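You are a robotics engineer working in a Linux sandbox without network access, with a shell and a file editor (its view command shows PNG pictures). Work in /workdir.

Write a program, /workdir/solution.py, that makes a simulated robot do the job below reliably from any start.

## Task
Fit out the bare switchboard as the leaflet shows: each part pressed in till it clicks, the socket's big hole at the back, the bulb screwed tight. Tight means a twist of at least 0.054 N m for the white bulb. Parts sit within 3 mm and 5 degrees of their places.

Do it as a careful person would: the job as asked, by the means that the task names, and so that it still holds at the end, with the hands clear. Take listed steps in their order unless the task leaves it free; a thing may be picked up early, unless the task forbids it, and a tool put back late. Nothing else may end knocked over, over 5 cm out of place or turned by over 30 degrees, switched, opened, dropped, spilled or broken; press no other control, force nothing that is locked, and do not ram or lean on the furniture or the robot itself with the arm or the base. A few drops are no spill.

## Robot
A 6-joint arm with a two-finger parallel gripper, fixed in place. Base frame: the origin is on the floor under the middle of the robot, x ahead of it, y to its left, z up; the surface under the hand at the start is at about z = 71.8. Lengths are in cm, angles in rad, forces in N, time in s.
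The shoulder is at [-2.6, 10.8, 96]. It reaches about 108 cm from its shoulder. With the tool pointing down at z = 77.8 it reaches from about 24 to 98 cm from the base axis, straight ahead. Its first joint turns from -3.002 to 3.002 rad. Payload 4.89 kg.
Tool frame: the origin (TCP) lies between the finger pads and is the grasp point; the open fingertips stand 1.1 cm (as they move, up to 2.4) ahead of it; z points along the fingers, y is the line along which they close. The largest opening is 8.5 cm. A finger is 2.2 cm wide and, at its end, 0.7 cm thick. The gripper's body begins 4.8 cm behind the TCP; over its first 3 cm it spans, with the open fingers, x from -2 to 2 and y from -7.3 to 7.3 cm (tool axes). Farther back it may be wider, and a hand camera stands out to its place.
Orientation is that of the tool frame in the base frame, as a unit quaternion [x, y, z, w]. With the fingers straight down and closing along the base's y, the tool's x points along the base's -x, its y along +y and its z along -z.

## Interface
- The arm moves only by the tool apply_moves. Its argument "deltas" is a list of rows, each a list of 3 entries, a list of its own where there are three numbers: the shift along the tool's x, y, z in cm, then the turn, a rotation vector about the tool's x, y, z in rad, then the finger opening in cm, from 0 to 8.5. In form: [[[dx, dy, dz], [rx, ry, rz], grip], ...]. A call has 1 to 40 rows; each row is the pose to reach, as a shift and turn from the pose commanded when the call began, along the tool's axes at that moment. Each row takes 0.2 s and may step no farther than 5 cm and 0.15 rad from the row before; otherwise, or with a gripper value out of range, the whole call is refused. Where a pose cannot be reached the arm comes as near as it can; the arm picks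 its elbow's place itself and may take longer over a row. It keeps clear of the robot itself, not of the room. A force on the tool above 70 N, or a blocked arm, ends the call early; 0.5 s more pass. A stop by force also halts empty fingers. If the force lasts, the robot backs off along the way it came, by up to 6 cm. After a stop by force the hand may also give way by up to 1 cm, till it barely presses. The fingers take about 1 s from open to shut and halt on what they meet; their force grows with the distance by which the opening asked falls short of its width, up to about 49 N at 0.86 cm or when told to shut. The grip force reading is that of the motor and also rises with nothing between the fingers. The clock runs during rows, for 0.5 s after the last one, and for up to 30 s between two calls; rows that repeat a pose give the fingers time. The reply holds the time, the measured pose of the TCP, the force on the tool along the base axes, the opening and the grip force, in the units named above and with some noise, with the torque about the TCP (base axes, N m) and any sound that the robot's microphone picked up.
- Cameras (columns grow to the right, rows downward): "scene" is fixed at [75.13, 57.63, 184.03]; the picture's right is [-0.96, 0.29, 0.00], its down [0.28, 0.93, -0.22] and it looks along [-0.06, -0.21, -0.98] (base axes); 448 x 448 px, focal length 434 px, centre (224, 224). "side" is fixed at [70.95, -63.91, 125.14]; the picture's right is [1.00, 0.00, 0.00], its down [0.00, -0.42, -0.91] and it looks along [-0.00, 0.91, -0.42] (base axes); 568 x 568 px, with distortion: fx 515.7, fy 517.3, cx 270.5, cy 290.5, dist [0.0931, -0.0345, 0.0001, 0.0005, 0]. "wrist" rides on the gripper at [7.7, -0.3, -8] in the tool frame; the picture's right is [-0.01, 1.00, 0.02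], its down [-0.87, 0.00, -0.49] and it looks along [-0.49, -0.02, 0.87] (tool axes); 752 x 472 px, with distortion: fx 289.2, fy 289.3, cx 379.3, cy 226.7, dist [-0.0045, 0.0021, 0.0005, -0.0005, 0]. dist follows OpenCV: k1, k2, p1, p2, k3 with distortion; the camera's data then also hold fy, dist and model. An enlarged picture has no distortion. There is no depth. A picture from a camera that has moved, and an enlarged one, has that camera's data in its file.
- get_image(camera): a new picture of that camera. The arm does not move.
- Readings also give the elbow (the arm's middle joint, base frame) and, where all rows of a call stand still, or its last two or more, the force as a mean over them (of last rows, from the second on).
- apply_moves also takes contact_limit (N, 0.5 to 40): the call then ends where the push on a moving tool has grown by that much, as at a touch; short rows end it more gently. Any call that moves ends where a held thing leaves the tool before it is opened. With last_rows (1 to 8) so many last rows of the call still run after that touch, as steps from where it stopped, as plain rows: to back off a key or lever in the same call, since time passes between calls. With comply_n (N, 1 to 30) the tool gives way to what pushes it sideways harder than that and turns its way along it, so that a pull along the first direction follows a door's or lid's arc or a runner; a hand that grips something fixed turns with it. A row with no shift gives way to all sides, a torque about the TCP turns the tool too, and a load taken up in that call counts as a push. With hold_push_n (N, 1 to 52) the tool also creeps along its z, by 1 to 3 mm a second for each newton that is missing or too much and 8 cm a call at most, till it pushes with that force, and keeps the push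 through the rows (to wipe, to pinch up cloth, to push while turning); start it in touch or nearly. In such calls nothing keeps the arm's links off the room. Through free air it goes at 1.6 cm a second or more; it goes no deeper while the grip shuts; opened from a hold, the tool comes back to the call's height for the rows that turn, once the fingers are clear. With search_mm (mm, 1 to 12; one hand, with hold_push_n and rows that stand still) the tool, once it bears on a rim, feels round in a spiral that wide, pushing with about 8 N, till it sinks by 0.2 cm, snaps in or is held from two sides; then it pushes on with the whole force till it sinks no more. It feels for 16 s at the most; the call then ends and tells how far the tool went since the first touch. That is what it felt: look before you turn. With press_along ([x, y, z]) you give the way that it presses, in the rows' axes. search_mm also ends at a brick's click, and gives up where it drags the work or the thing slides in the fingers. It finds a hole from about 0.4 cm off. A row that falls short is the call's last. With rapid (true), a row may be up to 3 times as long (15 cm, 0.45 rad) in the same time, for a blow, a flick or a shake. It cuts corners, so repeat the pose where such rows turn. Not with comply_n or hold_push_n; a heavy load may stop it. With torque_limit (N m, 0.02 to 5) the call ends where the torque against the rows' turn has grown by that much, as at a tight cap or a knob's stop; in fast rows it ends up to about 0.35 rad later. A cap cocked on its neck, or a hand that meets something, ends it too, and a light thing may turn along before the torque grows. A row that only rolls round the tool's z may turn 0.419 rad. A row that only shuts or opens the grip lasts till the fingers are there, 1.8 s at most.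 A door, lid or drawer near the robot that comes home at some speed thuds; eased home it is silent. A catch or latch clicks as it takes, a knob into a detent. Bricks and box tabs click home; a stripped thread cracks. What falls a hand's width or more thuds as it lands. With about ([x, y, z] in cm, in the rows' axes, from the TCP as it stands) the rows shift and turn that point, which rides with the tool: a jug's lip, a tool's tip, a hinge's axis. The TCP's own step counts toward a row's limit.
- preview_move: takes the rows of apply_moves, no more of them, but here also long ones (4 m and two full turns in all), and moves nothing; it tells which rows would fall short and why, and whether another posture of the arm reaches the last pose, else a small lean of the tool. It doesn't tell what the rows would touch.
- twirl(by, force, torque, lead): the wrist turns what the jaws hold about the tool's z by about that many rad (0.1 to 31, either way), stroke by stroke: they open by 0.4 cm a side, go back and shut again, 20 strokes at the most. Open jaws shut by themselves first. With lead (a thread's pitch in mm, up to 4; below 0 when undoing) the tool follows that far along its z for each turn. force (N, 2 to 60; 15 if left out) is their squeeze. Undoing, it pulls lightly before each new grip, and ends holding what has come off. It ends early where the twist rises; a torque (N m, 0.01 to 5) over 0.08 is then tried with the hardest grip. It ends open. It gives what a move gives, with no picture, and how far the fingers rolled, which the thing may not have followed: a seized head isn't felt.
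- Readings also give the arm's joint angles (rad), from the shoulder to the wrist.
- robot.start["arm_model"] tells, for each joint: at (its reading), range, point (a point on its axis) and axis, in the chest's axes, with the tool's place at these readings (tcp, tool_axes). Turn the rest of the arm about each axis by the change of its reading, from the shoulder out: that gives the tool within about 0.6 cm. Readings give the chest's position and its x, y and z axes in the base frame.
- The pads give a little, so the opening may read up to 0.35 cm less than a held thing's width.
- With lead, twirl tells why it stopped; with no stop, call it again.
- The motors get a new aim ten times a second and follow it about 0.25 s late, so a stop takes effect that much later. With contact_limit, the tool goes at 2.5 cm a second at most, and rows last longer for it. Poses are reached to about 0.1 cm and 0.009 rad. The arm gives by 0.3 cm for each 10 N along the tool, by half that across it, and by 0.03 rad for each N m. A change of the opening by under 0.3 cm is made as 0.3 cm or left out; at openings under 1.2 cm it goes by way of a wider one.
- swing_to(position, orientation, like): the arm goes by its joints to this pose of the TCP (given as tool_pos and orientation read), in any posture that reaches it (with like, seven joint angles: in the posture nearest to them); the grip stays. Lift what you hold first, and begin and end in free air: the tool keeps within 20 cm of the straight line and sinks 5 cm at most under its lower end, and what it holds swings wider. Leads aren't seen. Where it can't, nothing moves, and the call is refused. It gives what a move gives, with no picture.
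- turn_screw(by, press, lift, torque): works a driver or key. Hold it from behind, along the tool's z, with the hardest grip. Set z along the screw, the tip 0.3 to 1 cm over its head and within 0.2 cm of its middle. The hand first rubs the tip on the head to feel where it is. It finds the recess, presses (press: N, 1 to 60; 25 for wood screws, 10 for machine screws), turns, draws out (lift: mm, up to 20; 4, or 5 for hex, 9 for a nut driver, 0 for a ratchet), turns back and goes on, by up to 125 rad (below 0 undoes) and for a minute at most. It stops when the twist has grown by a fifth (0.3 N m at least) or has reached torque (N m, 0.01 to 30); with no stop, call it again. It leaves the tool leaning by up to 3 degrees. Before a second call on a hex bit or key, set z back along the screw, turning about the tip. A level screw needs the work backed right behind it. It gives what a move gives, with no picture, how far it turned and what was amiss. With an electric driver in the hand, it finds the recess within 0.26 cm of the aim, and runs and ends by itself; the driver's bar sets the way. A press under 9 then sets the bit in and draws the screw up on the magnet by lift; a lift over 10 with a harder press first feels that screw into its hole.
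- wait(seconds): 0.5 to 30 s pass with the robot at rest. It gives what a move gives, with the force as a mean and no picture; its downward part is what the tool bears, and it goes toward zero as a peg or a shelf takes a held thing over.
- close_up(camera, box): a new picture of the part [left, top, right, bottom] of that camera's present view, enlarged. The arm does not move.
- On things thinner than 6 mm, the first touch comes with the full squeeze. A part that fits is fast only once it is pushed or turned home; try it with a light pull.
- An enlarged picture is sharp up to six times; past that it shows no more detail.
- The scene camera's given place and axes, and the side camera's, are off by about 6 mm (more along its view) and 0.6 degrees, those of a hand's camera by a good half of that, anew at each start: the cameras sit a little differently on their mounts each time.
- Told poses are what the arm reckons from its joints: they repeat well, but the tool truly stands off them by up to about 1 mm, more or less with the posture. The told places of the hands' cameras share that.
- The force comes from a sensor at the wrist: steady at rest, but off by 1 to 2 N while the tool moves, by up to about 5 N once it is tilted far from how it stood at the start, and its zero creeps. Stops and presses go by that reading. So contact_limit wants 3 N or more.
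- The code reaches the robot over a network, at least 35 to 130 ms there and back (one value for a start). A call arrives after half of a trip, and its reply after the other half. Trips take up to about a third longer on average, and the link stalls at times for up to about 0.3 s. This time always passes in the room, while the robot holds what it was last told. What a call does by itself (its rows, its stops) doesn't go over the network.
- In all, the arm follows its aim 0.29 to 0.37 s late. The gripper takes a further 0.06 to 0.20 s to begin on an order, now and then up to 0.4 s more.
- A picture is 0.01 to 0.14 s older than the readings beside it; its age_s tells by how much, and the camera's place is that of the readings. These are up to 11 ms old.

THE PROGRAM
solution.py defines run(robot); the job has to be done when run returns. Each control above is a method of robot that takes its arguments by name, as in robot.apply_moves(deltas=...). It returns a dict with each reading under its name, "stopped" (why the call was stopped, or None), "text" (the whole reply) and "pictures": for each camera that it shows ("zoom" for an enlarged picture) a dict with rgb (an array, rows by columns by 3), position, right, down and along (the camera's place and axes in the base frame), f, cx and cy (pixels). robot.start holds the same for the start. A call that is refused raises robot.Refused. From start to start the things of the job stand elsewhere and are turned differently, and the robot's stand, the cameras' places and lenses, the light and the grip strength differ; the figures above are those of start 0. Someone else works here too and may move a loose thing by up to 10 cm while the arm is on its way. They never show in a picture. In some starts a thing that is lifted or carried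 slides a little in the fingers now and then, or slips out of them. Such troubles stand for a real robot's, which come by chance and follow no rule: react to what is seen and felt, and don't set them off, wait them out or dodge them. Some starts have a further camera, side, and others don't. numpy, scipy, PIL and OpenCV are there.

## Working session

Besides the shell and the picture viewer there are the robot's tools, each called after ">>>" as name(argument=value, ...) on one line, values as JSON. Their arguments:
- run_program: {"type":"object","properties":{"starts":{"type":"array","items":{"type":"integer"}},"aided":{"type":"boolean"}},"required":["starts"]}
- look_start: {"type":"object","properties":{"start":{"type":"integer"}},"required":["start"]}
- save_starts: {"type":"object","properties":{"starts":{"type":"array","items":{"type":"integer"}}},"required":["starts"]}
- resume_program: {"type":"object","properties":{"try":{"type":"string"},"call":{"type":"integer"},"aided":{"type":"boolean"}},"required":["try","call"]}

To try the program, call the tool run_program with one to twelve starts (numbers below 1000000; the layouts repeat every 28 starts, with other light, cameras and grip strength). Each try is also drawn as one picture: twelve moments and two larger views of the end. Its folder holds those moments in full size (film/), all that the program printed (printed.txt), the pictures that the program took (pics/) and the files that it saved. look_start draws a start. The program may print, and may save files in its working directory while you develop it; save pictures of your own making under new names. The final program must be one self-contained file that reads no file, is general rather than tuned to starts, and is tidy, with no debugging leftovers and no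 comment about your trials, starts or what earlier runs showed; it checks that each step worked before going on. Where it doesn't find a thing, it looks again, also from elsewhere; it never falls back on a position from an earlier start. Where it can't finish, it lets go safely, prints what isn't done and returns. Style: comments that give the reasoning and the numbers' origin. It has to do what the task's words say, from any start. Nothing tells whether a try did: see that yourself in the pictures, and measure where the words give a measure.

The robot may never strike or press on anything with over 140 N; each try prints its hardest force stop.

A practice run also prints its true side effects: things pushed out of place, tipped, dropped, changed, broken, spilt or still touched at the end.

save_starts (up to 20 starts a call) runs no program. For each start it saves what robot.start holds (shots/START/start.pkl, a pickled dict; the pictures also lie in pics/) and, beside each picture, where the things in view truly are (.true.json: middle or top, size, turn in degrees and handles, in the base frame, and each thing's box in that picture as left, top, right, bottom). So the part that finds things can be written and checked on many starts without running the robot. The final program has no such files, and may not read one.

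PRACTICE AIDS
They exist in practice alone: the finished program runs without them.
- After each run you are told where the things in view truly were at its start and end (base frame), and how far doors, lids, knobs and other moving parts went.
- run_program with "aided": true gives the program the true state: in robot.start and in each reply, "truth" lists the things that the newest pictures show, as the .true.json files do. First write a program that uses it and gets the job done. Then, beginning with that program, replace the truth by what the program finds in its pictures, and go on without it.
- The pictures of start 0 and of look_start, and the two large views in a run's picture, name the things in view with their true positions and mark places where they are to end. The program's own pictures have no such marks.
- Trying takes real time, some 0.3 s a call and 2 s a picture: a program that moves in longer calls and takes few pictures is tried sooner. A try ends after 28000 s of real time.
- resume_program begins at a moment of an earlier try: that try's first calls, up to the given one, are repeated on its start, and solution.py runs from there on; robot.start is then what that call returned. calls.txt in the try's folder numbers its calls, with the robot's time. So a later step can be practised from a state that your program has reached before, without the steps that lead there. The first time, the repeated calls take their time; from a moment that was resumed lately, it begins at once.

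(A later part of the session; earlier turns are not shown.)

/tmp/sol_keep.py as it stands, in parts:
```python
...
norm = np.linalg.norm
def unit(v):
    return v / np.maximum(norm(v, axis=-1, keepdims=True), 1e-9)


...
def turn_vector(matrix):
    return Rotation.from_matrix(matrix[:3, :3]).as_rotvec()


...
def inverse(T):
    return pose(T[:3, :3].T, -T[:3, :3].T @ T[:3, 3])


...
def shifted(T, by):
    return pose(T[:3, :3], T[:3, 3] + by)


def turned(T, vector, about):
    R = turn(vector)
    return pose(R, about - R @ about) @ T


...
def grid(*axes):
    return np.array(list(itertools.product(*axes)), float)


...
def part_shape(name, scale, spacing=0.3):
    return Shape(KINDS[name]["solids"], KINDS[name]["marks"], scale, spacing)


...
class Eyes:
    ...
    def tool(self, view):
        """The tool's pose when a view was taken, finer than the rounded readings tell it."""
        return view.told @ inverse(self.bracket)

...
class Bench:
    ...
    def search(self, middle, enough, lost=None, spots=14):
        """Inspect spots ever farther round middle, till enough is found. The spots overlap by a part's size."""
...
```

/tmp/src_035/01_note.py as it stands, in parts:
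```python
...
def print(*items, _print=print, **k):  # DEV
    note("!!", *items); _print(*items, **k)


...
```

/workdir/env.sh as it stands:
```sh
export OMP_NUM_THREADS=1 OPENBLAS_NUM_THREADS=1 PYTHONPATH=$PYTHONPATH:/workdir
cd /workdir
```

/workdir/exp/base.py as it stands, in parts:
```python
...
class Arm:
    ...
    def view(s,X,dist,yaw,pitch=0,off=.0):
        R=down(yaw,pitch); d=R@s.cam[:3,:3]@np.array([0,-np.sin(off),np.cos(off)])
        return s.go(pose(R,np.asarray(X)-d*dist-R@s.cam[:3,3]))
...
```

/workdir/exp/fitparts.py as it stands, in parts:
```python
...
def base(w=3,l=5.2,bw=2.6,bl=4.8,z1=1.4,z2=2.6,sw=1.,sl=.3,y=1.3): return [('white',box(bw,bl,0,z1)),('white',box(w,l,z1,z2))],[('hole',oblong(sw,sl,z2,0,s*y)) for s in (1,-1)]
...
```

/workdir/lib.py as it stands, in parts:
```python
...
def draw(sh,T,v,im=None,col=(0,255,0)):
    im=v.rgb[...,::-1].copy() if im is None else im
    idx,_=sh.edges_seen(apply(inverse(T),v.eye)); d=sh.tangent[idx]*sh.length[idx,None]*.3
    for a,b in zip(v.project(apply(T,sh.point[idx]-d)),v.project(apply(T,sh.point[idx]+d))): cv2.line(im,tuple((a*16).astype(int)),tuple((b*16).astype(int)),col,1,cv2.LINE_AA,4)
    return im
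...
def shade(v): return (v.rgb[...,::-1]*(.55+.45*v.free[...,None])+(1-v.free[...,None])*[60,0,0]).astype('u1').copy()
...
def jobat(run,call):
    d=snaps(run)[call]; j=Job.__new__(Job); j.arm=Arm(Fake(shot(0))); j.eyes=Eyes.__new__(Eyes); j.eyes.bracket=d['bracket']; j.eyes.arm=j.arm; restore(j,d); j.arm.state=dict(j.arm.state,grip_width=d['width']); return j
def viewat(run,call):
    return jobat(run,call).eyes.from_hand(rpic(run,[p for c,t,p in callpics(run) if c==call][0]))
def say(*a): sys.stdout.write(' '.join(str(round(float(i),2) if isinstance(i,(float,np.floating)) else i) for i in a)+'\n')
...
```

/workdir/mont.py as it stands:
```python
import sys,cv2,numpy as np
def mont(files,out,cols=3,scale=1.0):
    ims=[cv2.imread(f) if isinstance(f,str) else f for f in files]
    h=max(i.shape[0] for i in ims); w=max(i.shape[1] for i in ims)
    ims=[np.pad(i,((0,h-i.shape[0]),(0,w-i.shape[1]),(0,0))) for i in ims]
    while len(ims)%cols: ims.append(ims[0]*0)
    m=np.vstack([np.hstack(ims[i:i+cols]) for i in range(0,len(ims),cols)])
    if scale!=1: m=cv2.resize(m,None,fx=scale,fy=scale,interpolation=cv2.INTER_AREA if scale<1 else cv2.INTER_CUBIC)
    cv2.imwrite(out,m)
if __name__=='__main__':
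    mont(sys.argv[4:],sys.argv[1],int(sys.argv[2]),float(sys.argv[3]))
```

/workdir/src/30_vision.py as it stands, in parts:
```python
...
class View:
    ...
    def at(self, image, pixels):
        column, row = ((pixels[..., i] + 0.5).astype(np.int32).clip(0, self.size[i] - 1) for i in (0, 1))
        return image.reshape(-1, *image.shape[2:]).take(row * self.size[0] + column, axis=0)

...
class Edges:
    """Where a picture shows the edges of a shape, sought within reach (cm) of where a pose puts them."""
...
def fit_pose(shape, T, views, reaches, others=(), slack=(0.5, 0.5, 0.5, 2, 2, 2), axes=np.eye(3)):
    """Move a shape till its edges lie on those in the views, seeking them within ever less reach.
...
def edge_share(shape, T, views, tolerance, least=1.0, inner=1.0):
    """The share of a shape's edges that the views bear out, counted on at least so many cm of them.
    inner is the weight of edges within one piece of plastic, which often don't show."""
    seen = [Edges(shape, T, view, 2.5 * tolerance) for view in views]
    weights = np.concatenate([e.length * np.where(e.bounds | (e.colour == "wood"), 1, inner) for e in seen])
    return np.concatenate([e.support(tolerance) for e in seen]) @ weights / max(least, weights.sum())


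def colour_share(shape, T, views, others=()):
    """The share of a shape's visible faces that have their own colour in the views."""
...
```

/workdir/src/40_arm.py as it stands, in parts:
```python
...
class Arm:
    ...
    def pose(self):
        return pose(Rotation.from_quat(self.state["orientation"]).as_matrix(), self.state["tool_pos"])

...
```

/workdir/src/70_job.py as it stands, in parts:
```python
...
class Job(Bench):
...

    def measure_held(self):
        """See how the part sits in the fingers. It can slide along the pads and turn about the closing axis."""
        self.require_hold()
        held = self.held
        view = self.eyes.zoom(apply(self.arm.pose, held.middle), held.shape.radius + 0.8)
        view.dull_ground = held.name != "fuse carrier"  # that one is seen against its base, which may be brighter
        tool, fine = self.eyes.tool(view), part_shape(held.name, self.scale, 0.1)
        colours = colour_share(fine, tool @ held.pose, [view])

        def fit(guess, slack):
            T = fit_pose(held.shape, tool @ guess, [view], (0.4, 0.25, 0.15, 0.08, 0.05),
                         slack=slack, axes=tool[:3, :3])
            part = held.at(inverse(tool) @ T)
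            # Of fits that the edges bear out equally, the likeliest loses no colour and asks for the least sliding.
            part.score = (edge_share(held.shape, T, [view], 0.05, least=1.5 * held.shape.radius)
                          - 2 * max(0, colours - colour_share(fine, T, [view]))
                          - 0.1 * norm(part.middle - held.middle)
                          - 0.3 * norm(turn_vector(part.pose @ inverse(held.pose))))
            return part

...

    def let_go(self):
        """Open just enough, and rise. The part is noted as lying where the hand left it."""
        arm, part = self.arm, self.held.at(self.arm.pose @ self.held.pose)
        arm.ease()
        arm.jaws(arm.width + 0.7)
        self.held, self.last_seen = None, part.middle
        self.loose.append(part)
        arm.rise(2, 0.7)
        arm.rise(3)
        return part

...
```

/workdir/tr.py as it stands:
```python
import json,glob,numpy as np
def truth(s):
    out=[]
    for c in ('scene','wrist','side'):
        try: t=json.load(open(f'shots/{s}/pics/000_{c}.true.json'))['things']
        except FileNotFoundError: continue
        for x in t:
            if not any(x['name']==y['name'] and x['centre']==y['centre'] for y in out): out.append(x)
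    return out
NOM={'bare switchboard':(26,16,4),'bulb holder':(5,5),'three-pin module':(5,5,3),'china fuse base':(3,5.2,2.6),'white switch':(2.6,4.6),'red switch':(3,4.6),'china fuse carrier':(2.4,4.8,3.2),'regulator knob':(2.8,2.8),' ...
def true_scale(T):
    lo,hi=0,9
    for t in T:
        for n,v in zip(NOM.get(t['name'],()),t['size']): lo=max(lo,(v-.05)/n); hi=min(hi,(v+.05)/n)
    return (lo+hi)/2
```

```bash
cd /workdir && . ./env.sh && ls exp/y*.py; cat exp/y4.py 2>/dev/null | head -30; cat > exp/z7.py <<'E'
from lib import *
run='041_start485'; held=jobat(run,357).held; ims=[]
for c in (356,358,365,367,376,383,385):
    j=jobat(run,c); view=viewat(run,c); view.dull_ground=False; tool=j.eyes.tool(view); fine=part_shape(held.name,j.scale,0.1)
    def fit(guess,slack):
        T=fit_pose(held.shape,tool@guess,[view],(0.4,0.25,0.15,0.08,0.05),slack=slack,axes=tool[:3,:3]); p=held.at(inverse(tool)@T)
        return (edge_share(held.shape,T,[view],0.05,least=1.5*held.shape.radius),edge_share(held.shape,T,[view],0.05,least=1.5*held.shape.radius,inner=0.3),colour_share(fine,T,[view]),p.middle-held.middle,np.degrees(turn_vector(p.pose@inverse(held.pose)))[1],T)
    A=[fit(shifted(held.pose,far*Z),(0.01,0.01,0.02,0.15,0.1,0.15)) for far in np.arange(-0.05,1.5,0.25)]
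    B=[fit(shifted(turned(held.pose,Y*pitch,1.6*Z),(x,0,z)),(0.01,0.05,0.02,0.4,0.1,0.4)) for x,z,pitch in grid((-0.6,0,0.6),(-0.6,0,0.6),(-0.3,0,0.3))]
    say(c)
    for L in (A,B):
        for f in sorted(L,key=lambda f:-f[0])[:3]: say('   ',*f[:5])
        if c in (358,385): ims.append(draw(held.shape,max(L,key=lambda f:f[0])[5],view,col=(0,0,255)))
mont(ims,'v/a.png',2,1)
E
python3 exp/z7.py
```

```text
exp/y1.py
exp/y10.py
exp/y2.py
exp/y3.py
exp/y4.py
exp/y5.py
exp/y6.py
exp/y7.py
exp/y8.py
exp/y9.py
"""old against new Spotter.parts on logged inspections"""
exec(open('lib.py').read())
import os
old=dict(globals()); exec(compile(open('/tmp/src_035/34_spot.py').read().split('class Spotter')[1].join(['class Spotter','']),'old','exec'),old)
New,Old=Spotter,old['Spotter']
def go(run,cs,lost,cls):
    globals()['Spotter']=cls
    j=jobat(run,cs[0]); vs=[viewat(run,x) for x in cs]; it=iter(vs); j.look=lambda *a,**k:next(it)
    p=np.mean([v.on_level(v.size/2,j.table+2.5) for v in vs],0); r=vs[0].size[1]/2/vs[0].density(p); r=min((7,8.5,10,11),key=lambda x:abs(x-r))
    t=time.process_time(); f=j.inspect(p,r,lost); return j,f,time.process_time()-t,r
import functools as ft
snaps=ft.lru_cache(1)(snaps)
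for r in sorted(glob.glob('runs/03[357]*'))[int(sys.argv[1])::2]:
    run=os.path.basename(r); lost=None; T=np.zeros(2); n=0
    for l in open(r+'/log.txt'):
        if 'Looking for the' in l: lost=l.split('Looking for the ')[1].strip().rstrip('.')
        if ' plan ' in l or '==' in l: lost=None
        if ' seen [' not in l: continue
        c=int(l.split()[0]); cs=[x for x,t,p in callpics(run) if x<=c][-2:]
        (ja,fa,ta,rad),(jb,fb,tb,_)=go(run,cs,lost,Old),go(run,cs,lost,New); T+=ta,tb; n+=1
        if len(fa)!=len(fb) or len(ja.clutter)!=len(jb.clutter):
            say('  ',run,cs,rad,lost,'more',[(p.name,round(float(p.score),2),p.middle) for p in fb[len(fa):]],'clutter',len(ja.clutter),[c for c in jb.clutter if all(norm(c-d)>.01 for d in ja.clutter)])
    say(run,n,T); sys.stdout.flush()
356
    0.95 0.94 1.0 [-0.08 -0.02  0.13] -0.01
    0.87 0.83 0.99 [0.01 0.   0.  ] -0.03
    0.39 0.22 0.87 [0.12 0.   0.52] -0.03
    0.97 0.97 1.0 [-0.07 -0.02  0.08] -1.14
    0.72 0.66 1.0 [-0.33  0.   -0.03] -16.95
    0.7 0.81 0.99 [-0.2  -0.01  0.45] 17.05
358
    0.39 0.5 1.0 [-0.05 -0.02  0.41] 0.01
    0.36 0.46 1.0 [ 0.07 -0.    0.27] -0.02
    0.32 0.41 1.0 [-0.16  0.    0.55] 0.04
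    0.56 0.72 0.92 [-0.49 -0.   -0.79] 0.32
    0.52 0.4 0.88 [-0.74  0.    0.37] 0.06
    0.51 0.4 0.89 [-0.63  0.    0.22] 0.09
365
    0.52 0.67 1.0 [-0.06 -0.02  0.41] 0.0
    0.47 0.6 1.0 [0.03 0.   0.25] -0.02
    0.38 0.49 1.0 [-0.16  0.    0.59] 0.01
    0.57 0.64 0.99 [-0.14 -0.02  0.7 ] 17.22
    0.56 0.63 0.99 [-0.05 -0.    0.6 ] 17.56
    0.52 0.67 1.0 [-0.09 -0.01  0.44] 0.22
367
    0.41 0.53 1.0 [-0.06 -0.02  0.4 ] 0.01
    0.37 0.48 1.0 [ 0.05 -0.    0.26] -0.02
    0.28 0.36 1.0 [-0.15  0.    0.57] 0.03
    0.46 0.55 1.0 [-0.17 -0.    0.08] -17.42
    0.46 0.56 0.85 [-0.43 -0.   -0.88] -16.56
    0.45 0.55 1.0 [-0.06 -0.01 -0.07] -17.92
376
    0.43 0.55 1.0 [-0.03 -0.03  0.67] 0.01
    0.39 0.5 1.0 [ 0.08 -0.01  0.54] -0.03
    0.36 0.21 0.91 [-0.16 -0.   -0.16] 0.04
    0.57 0.74 0.81 [-0.41 -0.   -0.61] 0.16
    0.51 0.66 0.84 [-0.75  0.   -0.09] 0.02
    0.45 0.58 0.77 [-0.29 -0.   -0.58] 17.24
383
    0.49 0.63 1.0 [-0.02 -0.02  0.66] 0.02
    0.46 0.59 1.0 [ 0.06 -0.    0.52] -0.02
    0.35 0.44 1.0 [-0.13 -0.01  0.86] 0.02
    0.49 0.63 1.0 [ 0.01 -0.02  0.62] -0.14
    0.41 0.5 1.0 [-0.2  -0.01  0.44] -16.4
    0.41 0.31 0.92 [-0.92  0.    0.57] -17.61
385
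    0.69 0.86 1.0 [-0.03 -0.03  0.67] 0.01
    0.63 0.79 1.0 [ 0.06 -0.01  0.53] -0.03
    0.54 0.67 1.0 [-0.13  0.    0.85] 0.02
    0.68 0.86 1.0 [-0.01 -0.02  0.64] -0.16
    0.63 0.73 0.99 [-0.01 -0.02  0.85] 17.48
    0.54 0.57 1.0 [-0.23  0.    0.47] -16.45
```

View /workdir/v/a.png

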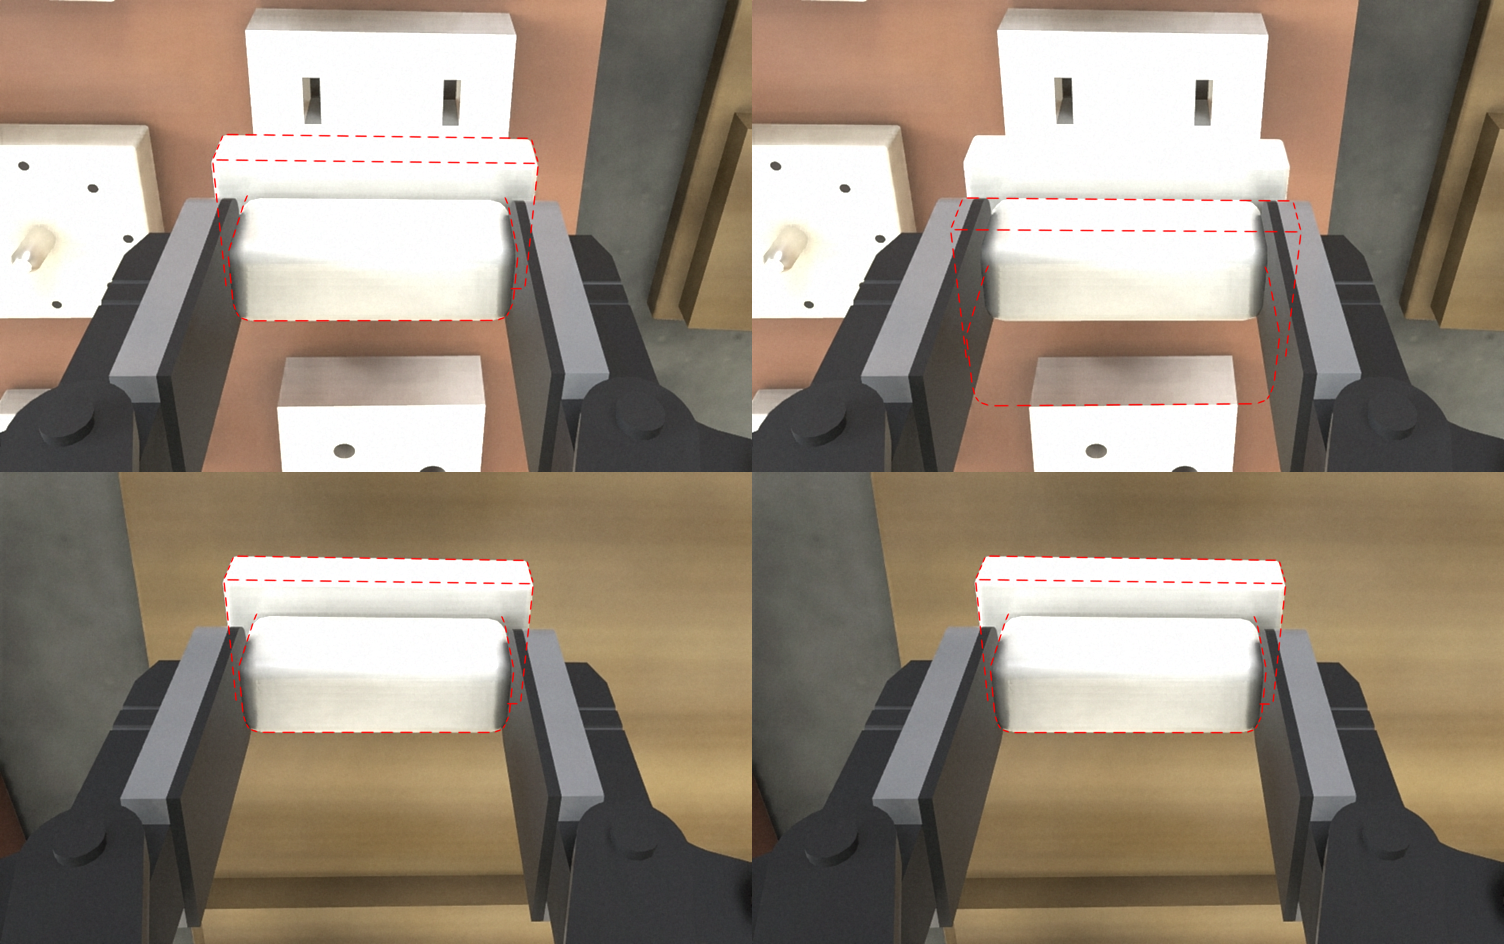

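```bash
cd /workdir && . ./env.sh && cat > exp/z8.py <<'E'
"""in-hand fits: variants on logged pictures, prior shifted to mimic a slide"""
exec(open('lib.py').read())
import os, textwrap, functools as ft, collections
snaps=ft.lru_cache(1)(snaps)
src=open('src/70_job.py').read(); a=src.index('    def measure_held'); base=textwrap.dedent(src[a:src.index('    def let_go')])
sat=base.replace('    tool, fine =','    view.free &= 1 - cv2.erode((view.rgb.min(2) > 243).astype(np.uint8), np.ones((13, 13)))\n    tool, fine =')
def absol(s): return s.replace('- 2 * max(0, colours - colour_share(fine, T, [view]))','+ 2 * (colour_share(fine, T, [view]) - colours)')
V={}
for k,s in dict(old=base,sat=sat,ab=absol(base),both=absol(sat)).items():
    g=dict(globals()); exec(s,g); V[k]=g['measure_held']
rng=np.random.default_rng(int(sys.argv[1])); bad=collections.Counter(); n=0
for r in sorted(glob.glob('runs/041*')+glob.glob('runs/03[378]*'))[::-1][int(sys.argv[1])::2]:
    run=os.path.basename(r); L=open(r+'/log.txt').read().splitlines()
    for k,l in enumerate(L[:-3]):
        if '  held ' in l and ' board ' in L[k+1] and ' touch ' in L[k+2]:
            c=int(l.split()[0]); true=jobat(run,c+1).held
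            if true.name not in ('fuse carrier',) and rng.random()>0.2: continue
            for far in ((0,0.4,0.8) if true.name=='fuse carrier' else (rng.uniform(.3,.9),)):
                res={}; n+=1
                for key,f in V.items():
                    j=jobat(run,c); v=viewat(run,c); j.eyes.zoom=lambda *a:v; j.require_hold=lambda:None
                    down=-unit(j.eyes.tool(v)[2,:3]*[1,0,1]); j.held=true.at(shifted(true.pose,-far*down)); f(j)
                    d=j.held.middle-true.middle; res[key]=(d,np.degrees(norm(turn_vector(j.held.pose@inverse(true.pose)))))
                wrong=[key for key,(d,a) in res.items() if norm(d)>.3 or a>5]
                for key in wrong: bad[key]+=1
                if wrong: say(run,c,true.name,far,{key:(res[key][0],round(res[key][1])) for key in wrong})
    say('--',run,n,dict(bad)); sys.stdout.flush()
E
(timeout 560 python3 exp/z8.py 0 > /tmp/z8a.txt 2>&1 &) ; timeout 560 python3 exp/z8.py 1 > /tmp/z8b.txt 2>&1; sleep 3; cat /tmp/z8a.txt /tmp/z8b.txt | cut -c1-260
```

```text
-- 041_start489 5 {}
-- 041_start487 11 {}
-- 041_start485 15 {}
-- 041_start481 19 {}
-- 041_start473 26 {}
-- 041_start424 28 {}
038_start470 418 fuse carrier 0.8 {'old': (array([-0.02, -0.01, -0.81]), 0), 'sat': (array([-0.02, -0.01, -0.81]), 0), 'ab': (array([-0.02, -0.01, -0.81]), 0), 'both': (array([-0.02, -0.01, -0.81]), 0)}
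-- 038_start470 31 {'old': 1, 'sat': 1, 'ab': 1, 'both': 1}
-- 038_start468 37 {'old': 1, 'sat': 1, 'ab': 1, 'both': 1}
038_start466 423 fuse carrier 0.8 {'old': (array([-0.06, -0.  , -0.68]), 18), 'sat': (array([-0.06, -0.  , -0.68]), 18)}
-- 038_start466 43 {'old': 2, 'sat': 2, 'ab': 1, 'both': 1}
038_start464 391 fuse carrier 0.8 {'old': (array([-0.01,  0.  , -0.8 ]), 0), 'sat': (array([-0.01,  0.  , -0.8 ]), 0), 'ab': (array([-0.01,  0.  , -0.8 ]), 0), 'both': (array([-0.01,  0.  , -0.8 ]), 0)}
-- 038_start464 48 {'old': 3, 'sat': 3, 'ab': 2, 'both': 2}
038_start462 373 fuse carrier 0.8 {'old': (array([-0.05,  0.01, -0.82]), 0), 'sat': (array([-0.05,  0.01, -0.82]), 0), 'ab': (array([-0.05,  0.01, -0.82]), 0), 'both': (array([-0.05,  0.01, -0.82]), 0)}
-- 038_start462 52 {'old': 4, 'sat': 4, 'ab': 3, 'both': 3}
038_start460 444 fuse carrier 0.8 {'old': (array([-0.04, -0.01, -0.81]), 0), 'sat': (array([-0.04, -0.01, -0.81]), 0), 'ab': (array([-0.04, -0.01, -0.81]), 0), 'both': (array([-0.04, -0.01, -0.81]), 0)}
-- 038_start460 59 {'old': 5, 'sat': 5, 'ab': 4, 'both': 4}
-- 037_start455 64 {'old': 5, 'sat': 5, 'ab': 4, 'both': 4}
-- 033_start419 68 {'old': 5, 'sat': 5, 'ab': 4, 'both': 4}
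033_start408 401 fuse carrier 0.8 {'old': (array([-0.01,  0.01, -0.8 ]), 0), 'sat': (array([-0.01,  0.01, -0.8 ]), 0), 'ab': (array([-0.01,  0.01, -0.8 ]), 0), 'both': (array([-0.01,  0.01, -0.8 ]), 0)}
-- 033_start408 75 {'old': 6, 'sat': 6, 'ab': 5, 'both': 5}
-- 033_start404 82 {'old': 6, 'sat': 6, 'ab': 5, 'both': 5}
-- 033_start400 90 {'old': 6, 'sat': 6, 'ab': 5, 'both': 5}
033_start398 411 fuse carrier 0.8 {'old': (array([-0.08, -0.04, -0.79]), 0), 'sat': (array([-0.08, -0.04, -0.79]), 0), 'ab': (array([-0.06,  0.01,  0.34]), 0), 'both': (array([-0.06,  0.01,  0.34]), 0)}
-- 033_start398 96 {'old': 7, 'sat': 7, 'ab': 6, 'both': 6}
-- 041_start488 5 {}
041_start486 417 fuse carrier 0.8 {'old': (array([-0.01, -0.01, -0.81]), 0), 'sat': (array([-0.01, -0.01, -0.81]), 0), 'ab': (array([-0.01, -0.01, -0.81]), 0), 'both': (array([-0.01, -0.01, -0.81]), 0)}
-- 041_start486 9 {'old': 1, 'sat': 1, 'ab': 1, 'both': 1}
041_start484 424 fuse carrier 0.8 {'sat': (array([ 0.01, -0.01, -0.8 ]), 0), 'both': (array([ 0.01, -0.01, -0.8 ]), 0)}
-- 041_start484 15 {'old': 1, 'sat': 2, 'ab': 1, 'both': 2}
041_start474 441 fuse carrier 0.4 {'old': (array([ 0.  , -0.03, -0.4 ]), 0), 'sat': (array([ 0.  , -0.03, -0.4 ]), 0), 'both': (array([ 0.  , -0.03, -0.4 ]), 0)}
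041_start474 441 fuse carrier 0.8 {'old': (array([-0.01, -0.01, -0.8 ]), 0), 'sat': (array([-0.01, -0.01, -0.8 ]), 0)}
-- 041_start474 20 {'old': 3, 'sat': 4, 'ab': 1, 'both': 3}
041_start464 418 fuse carrier 0.8 {'old': (array([-0.01, -0.02, -0.8 ]), 0), 'sat': (array([-0.01, -0.02, -0.8 ]), 0), 'ab': (array([-0.01, -0.02, -0.8 ]), 0), 'both': (array([-0.01, -0.02, -0.8 ]), 0)}
-- 041_start464 26 {'old': 4, 'sat': 5, 'ab': 2, 'both': 4}
041_start363 403 fuse carrier 0.8 {'old': (array([-0.02, -0.01, -0.81]), 0), 'sat': (array([-0.02, -0.01, -0.81]), 0), 'ab': (array([-0.02, -0.01, -0.81]), 0), 'both': (array([-0.02, -0.01, -0.81]), 0)}
-- 041_start363 31 {'old': 5, 'sat': 6, 'ab': 3, 'both': 5}
-- 038_start469 37 {'old': 5, 'sat': 6, 'ab': 3, 'both': 5}
-- 038_start467 42 {'old': 5, 'sat': 6, 'ab': 3, 'both': 5}
038_start465 425 fuse carrier 0.8 {'old': (array([-0.01, -0.01, -0.8 ]), 0), 'sat': (array([-0.01, -0.01, -0.8 ]), 0), 'ab': (array([-0.01, -0.01, -0.8 ]), 0), 'both': (array([-0.01, -0.01, -0.8 ]), 0)}
-- 038_start465 48 {'old': 6, 'sat': 7, 'ab': 4, 'both': 6}
-- 038_start463 52 {'old': 6, 'sat': 7, 'ab': 4, 'both': 6}
-- 038_start461 57 {'old': 6, 'sat': 7, 'ab': 4, 'both': 6}
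-- 038_start459 63 {'old': 6, 'sat': 7, 'ab': 4, 'both': 6}
037_start448 382 fuse carrier 0.8 {'old': (array([ 0.01,  0.  , -0.8 ]), 0), 'sat': (array([ 0.01,  0.  , -0.8 ]), 0), 'ab': (array([ 0.01,  0.  , -0.8 ]), 0), 'both': (array([ 0.01,  0.  , -0.8 ]), 0)}
-- 037_start448 66 {'old': 7, 'sat': 8, 'ab': 5, 'both': 7}
033_start409 418 fuse carrier 0.8 {'old': (array([-0.02, -0.01, -0.8 ]), 0), 'sat': (array([-0.02, -0.01, -0.8 ]), 0), 'ab': (array([-0.02, -0.01, -0.8 ]), 0), 'both': (array([-0.02, -0.01, -0.8 ]), 0)}
-- 033_start409 70 {'old': 8, 'sat': 9, 'ab': 6, 'both': 8}
033_start407 388 fuse carrier 0.8 {'old': (array([-0.06,  0.01, -0.79]), 0), 'sat': (array([-0.06,  0.01, -0.79]), 0), 'ab': (array([-0.06,  0.01, -0.79]), 0), 'both': (array([-0.06,  0.01, -0.79]), 0)}
-- 033_start407 74 {'old': 9, 'sat': 10, 'ab': 7, 'both': 9}
-- 033_start403 79 {'old': 9, 'sat': 10, 'ab': 7, 'both': 9}
-- 033_start399 84 {'old': 9, 'sat': 10, 'ab': 7, 'both': 9}
-- 033_start395 92 {'old': 9, 'sat': 10, 'ab': 7, 'both': 9}
033_start392 370 fuse carrier 0 {'both': (array([-0.25, -0.  ,  0.31]), 0)}
033_start392 370 fuse carrier 0.8 {'old': (array([-0.44, -0.  , -0.09]), 0), 'sat': (array([-0.2 ,  0.  , -0.35]), 17), 'ab': (array([-0.44, -0.  , -0.09]), 0), 'both': (array([-0.2 ,  0.  , -0.35]), 17)}
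-- 033_start392 98 {'old': 10, 'sat': 11, 'ab': 8, 'both': 11}
```

```bash
cd /workdir && . ./env.sh && cat > exp/z9.py <<'E'
from lib import *
ims=[]
for run,c in (('038_start470',418),('038_start464',391),('041_start486',417),('041_start363',403)):
    j=jobat(run,c); true=jobat(run,c+1).held; view=viewat(run,c); view.dull_ground=False; tool=j.eyes.tool(view); fine=part_shape(true.name,j.scale,0.1)
    down=-unit(tool[2,:3]*[1,0,1]); held=true.at(shifted(true.pose,-0.8*down))
    def fit(guess,slack):
        T=fit_pose(held.shape,tool@guess,[view],(0.4,0.25,0.15,0.08,0.05),slack=slack,axes=tool[:3,:3]); p=held.at(inverse(tool)@T)
        e=Edges(held.shape,T,view,.125)
        return (edge_share(held.shape,T,[view],0.05,least=1.5*held.shape.radius),e.length.sum(),colour_share(fine,T,[view]),p.middle-held.middle,T)
    a=fit(held.pose,(0.01,0.01,0.02,0.08,0.1,0.06)); b=fit(true.pose,(0.01,0.01,0.02,0.15,0.1,0.15))
    say(run,*a[:4],'|',*b[:4])
    for f in (a,b): ims.append(draw(held.shape,f[4],view,shade(view),col=(0,0,255)))
mont(ims,'v/a.png',4,.6)
E
python3 exp/z9.py; grep -h "  held " runs/0[234]*/log.txt | python3 -c "
import sys,re,numpy as np
d=[]
for l in sys.stdin:
    m=re.search(r'held (\S+) (\S+) \[(.*?)\]',l)
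    if m and float(m.group(2))>0.6:
        v=np.linalg.norm(np.array(m.group(3).split(),float))
        if v>0.2: d.append(v)
print(len(d),np.percentile(d,[10,25,50,75,90,97,100]).round(2))"
```

```text
038_start470 0.71 8.18 0.89 [-0.02 -0.01 -0.01] | 0.81 10.03 0.94 [-0.01  0.    0.8 ]
038_start464 0.69 11.43 0.85 [-0.01  0.   -0.  ] | 0.84 13.96 0.96 [ 0.01 -0.02  0.79]
041_start486 0.61 8.2 0.82 [-0.02 -0.01 -0.01] | 0.82 10.05 0.96 [0.   0.   0.79]
041_start363 0.7 8.15 0.83 [-0.02 -0.01 -0.01] | 0.81 10.06 0.96 [-0.01 -0.    0.79]
89 [0.24 0.33 0.4  0.53 0.67 0.82 1.2 ]
```

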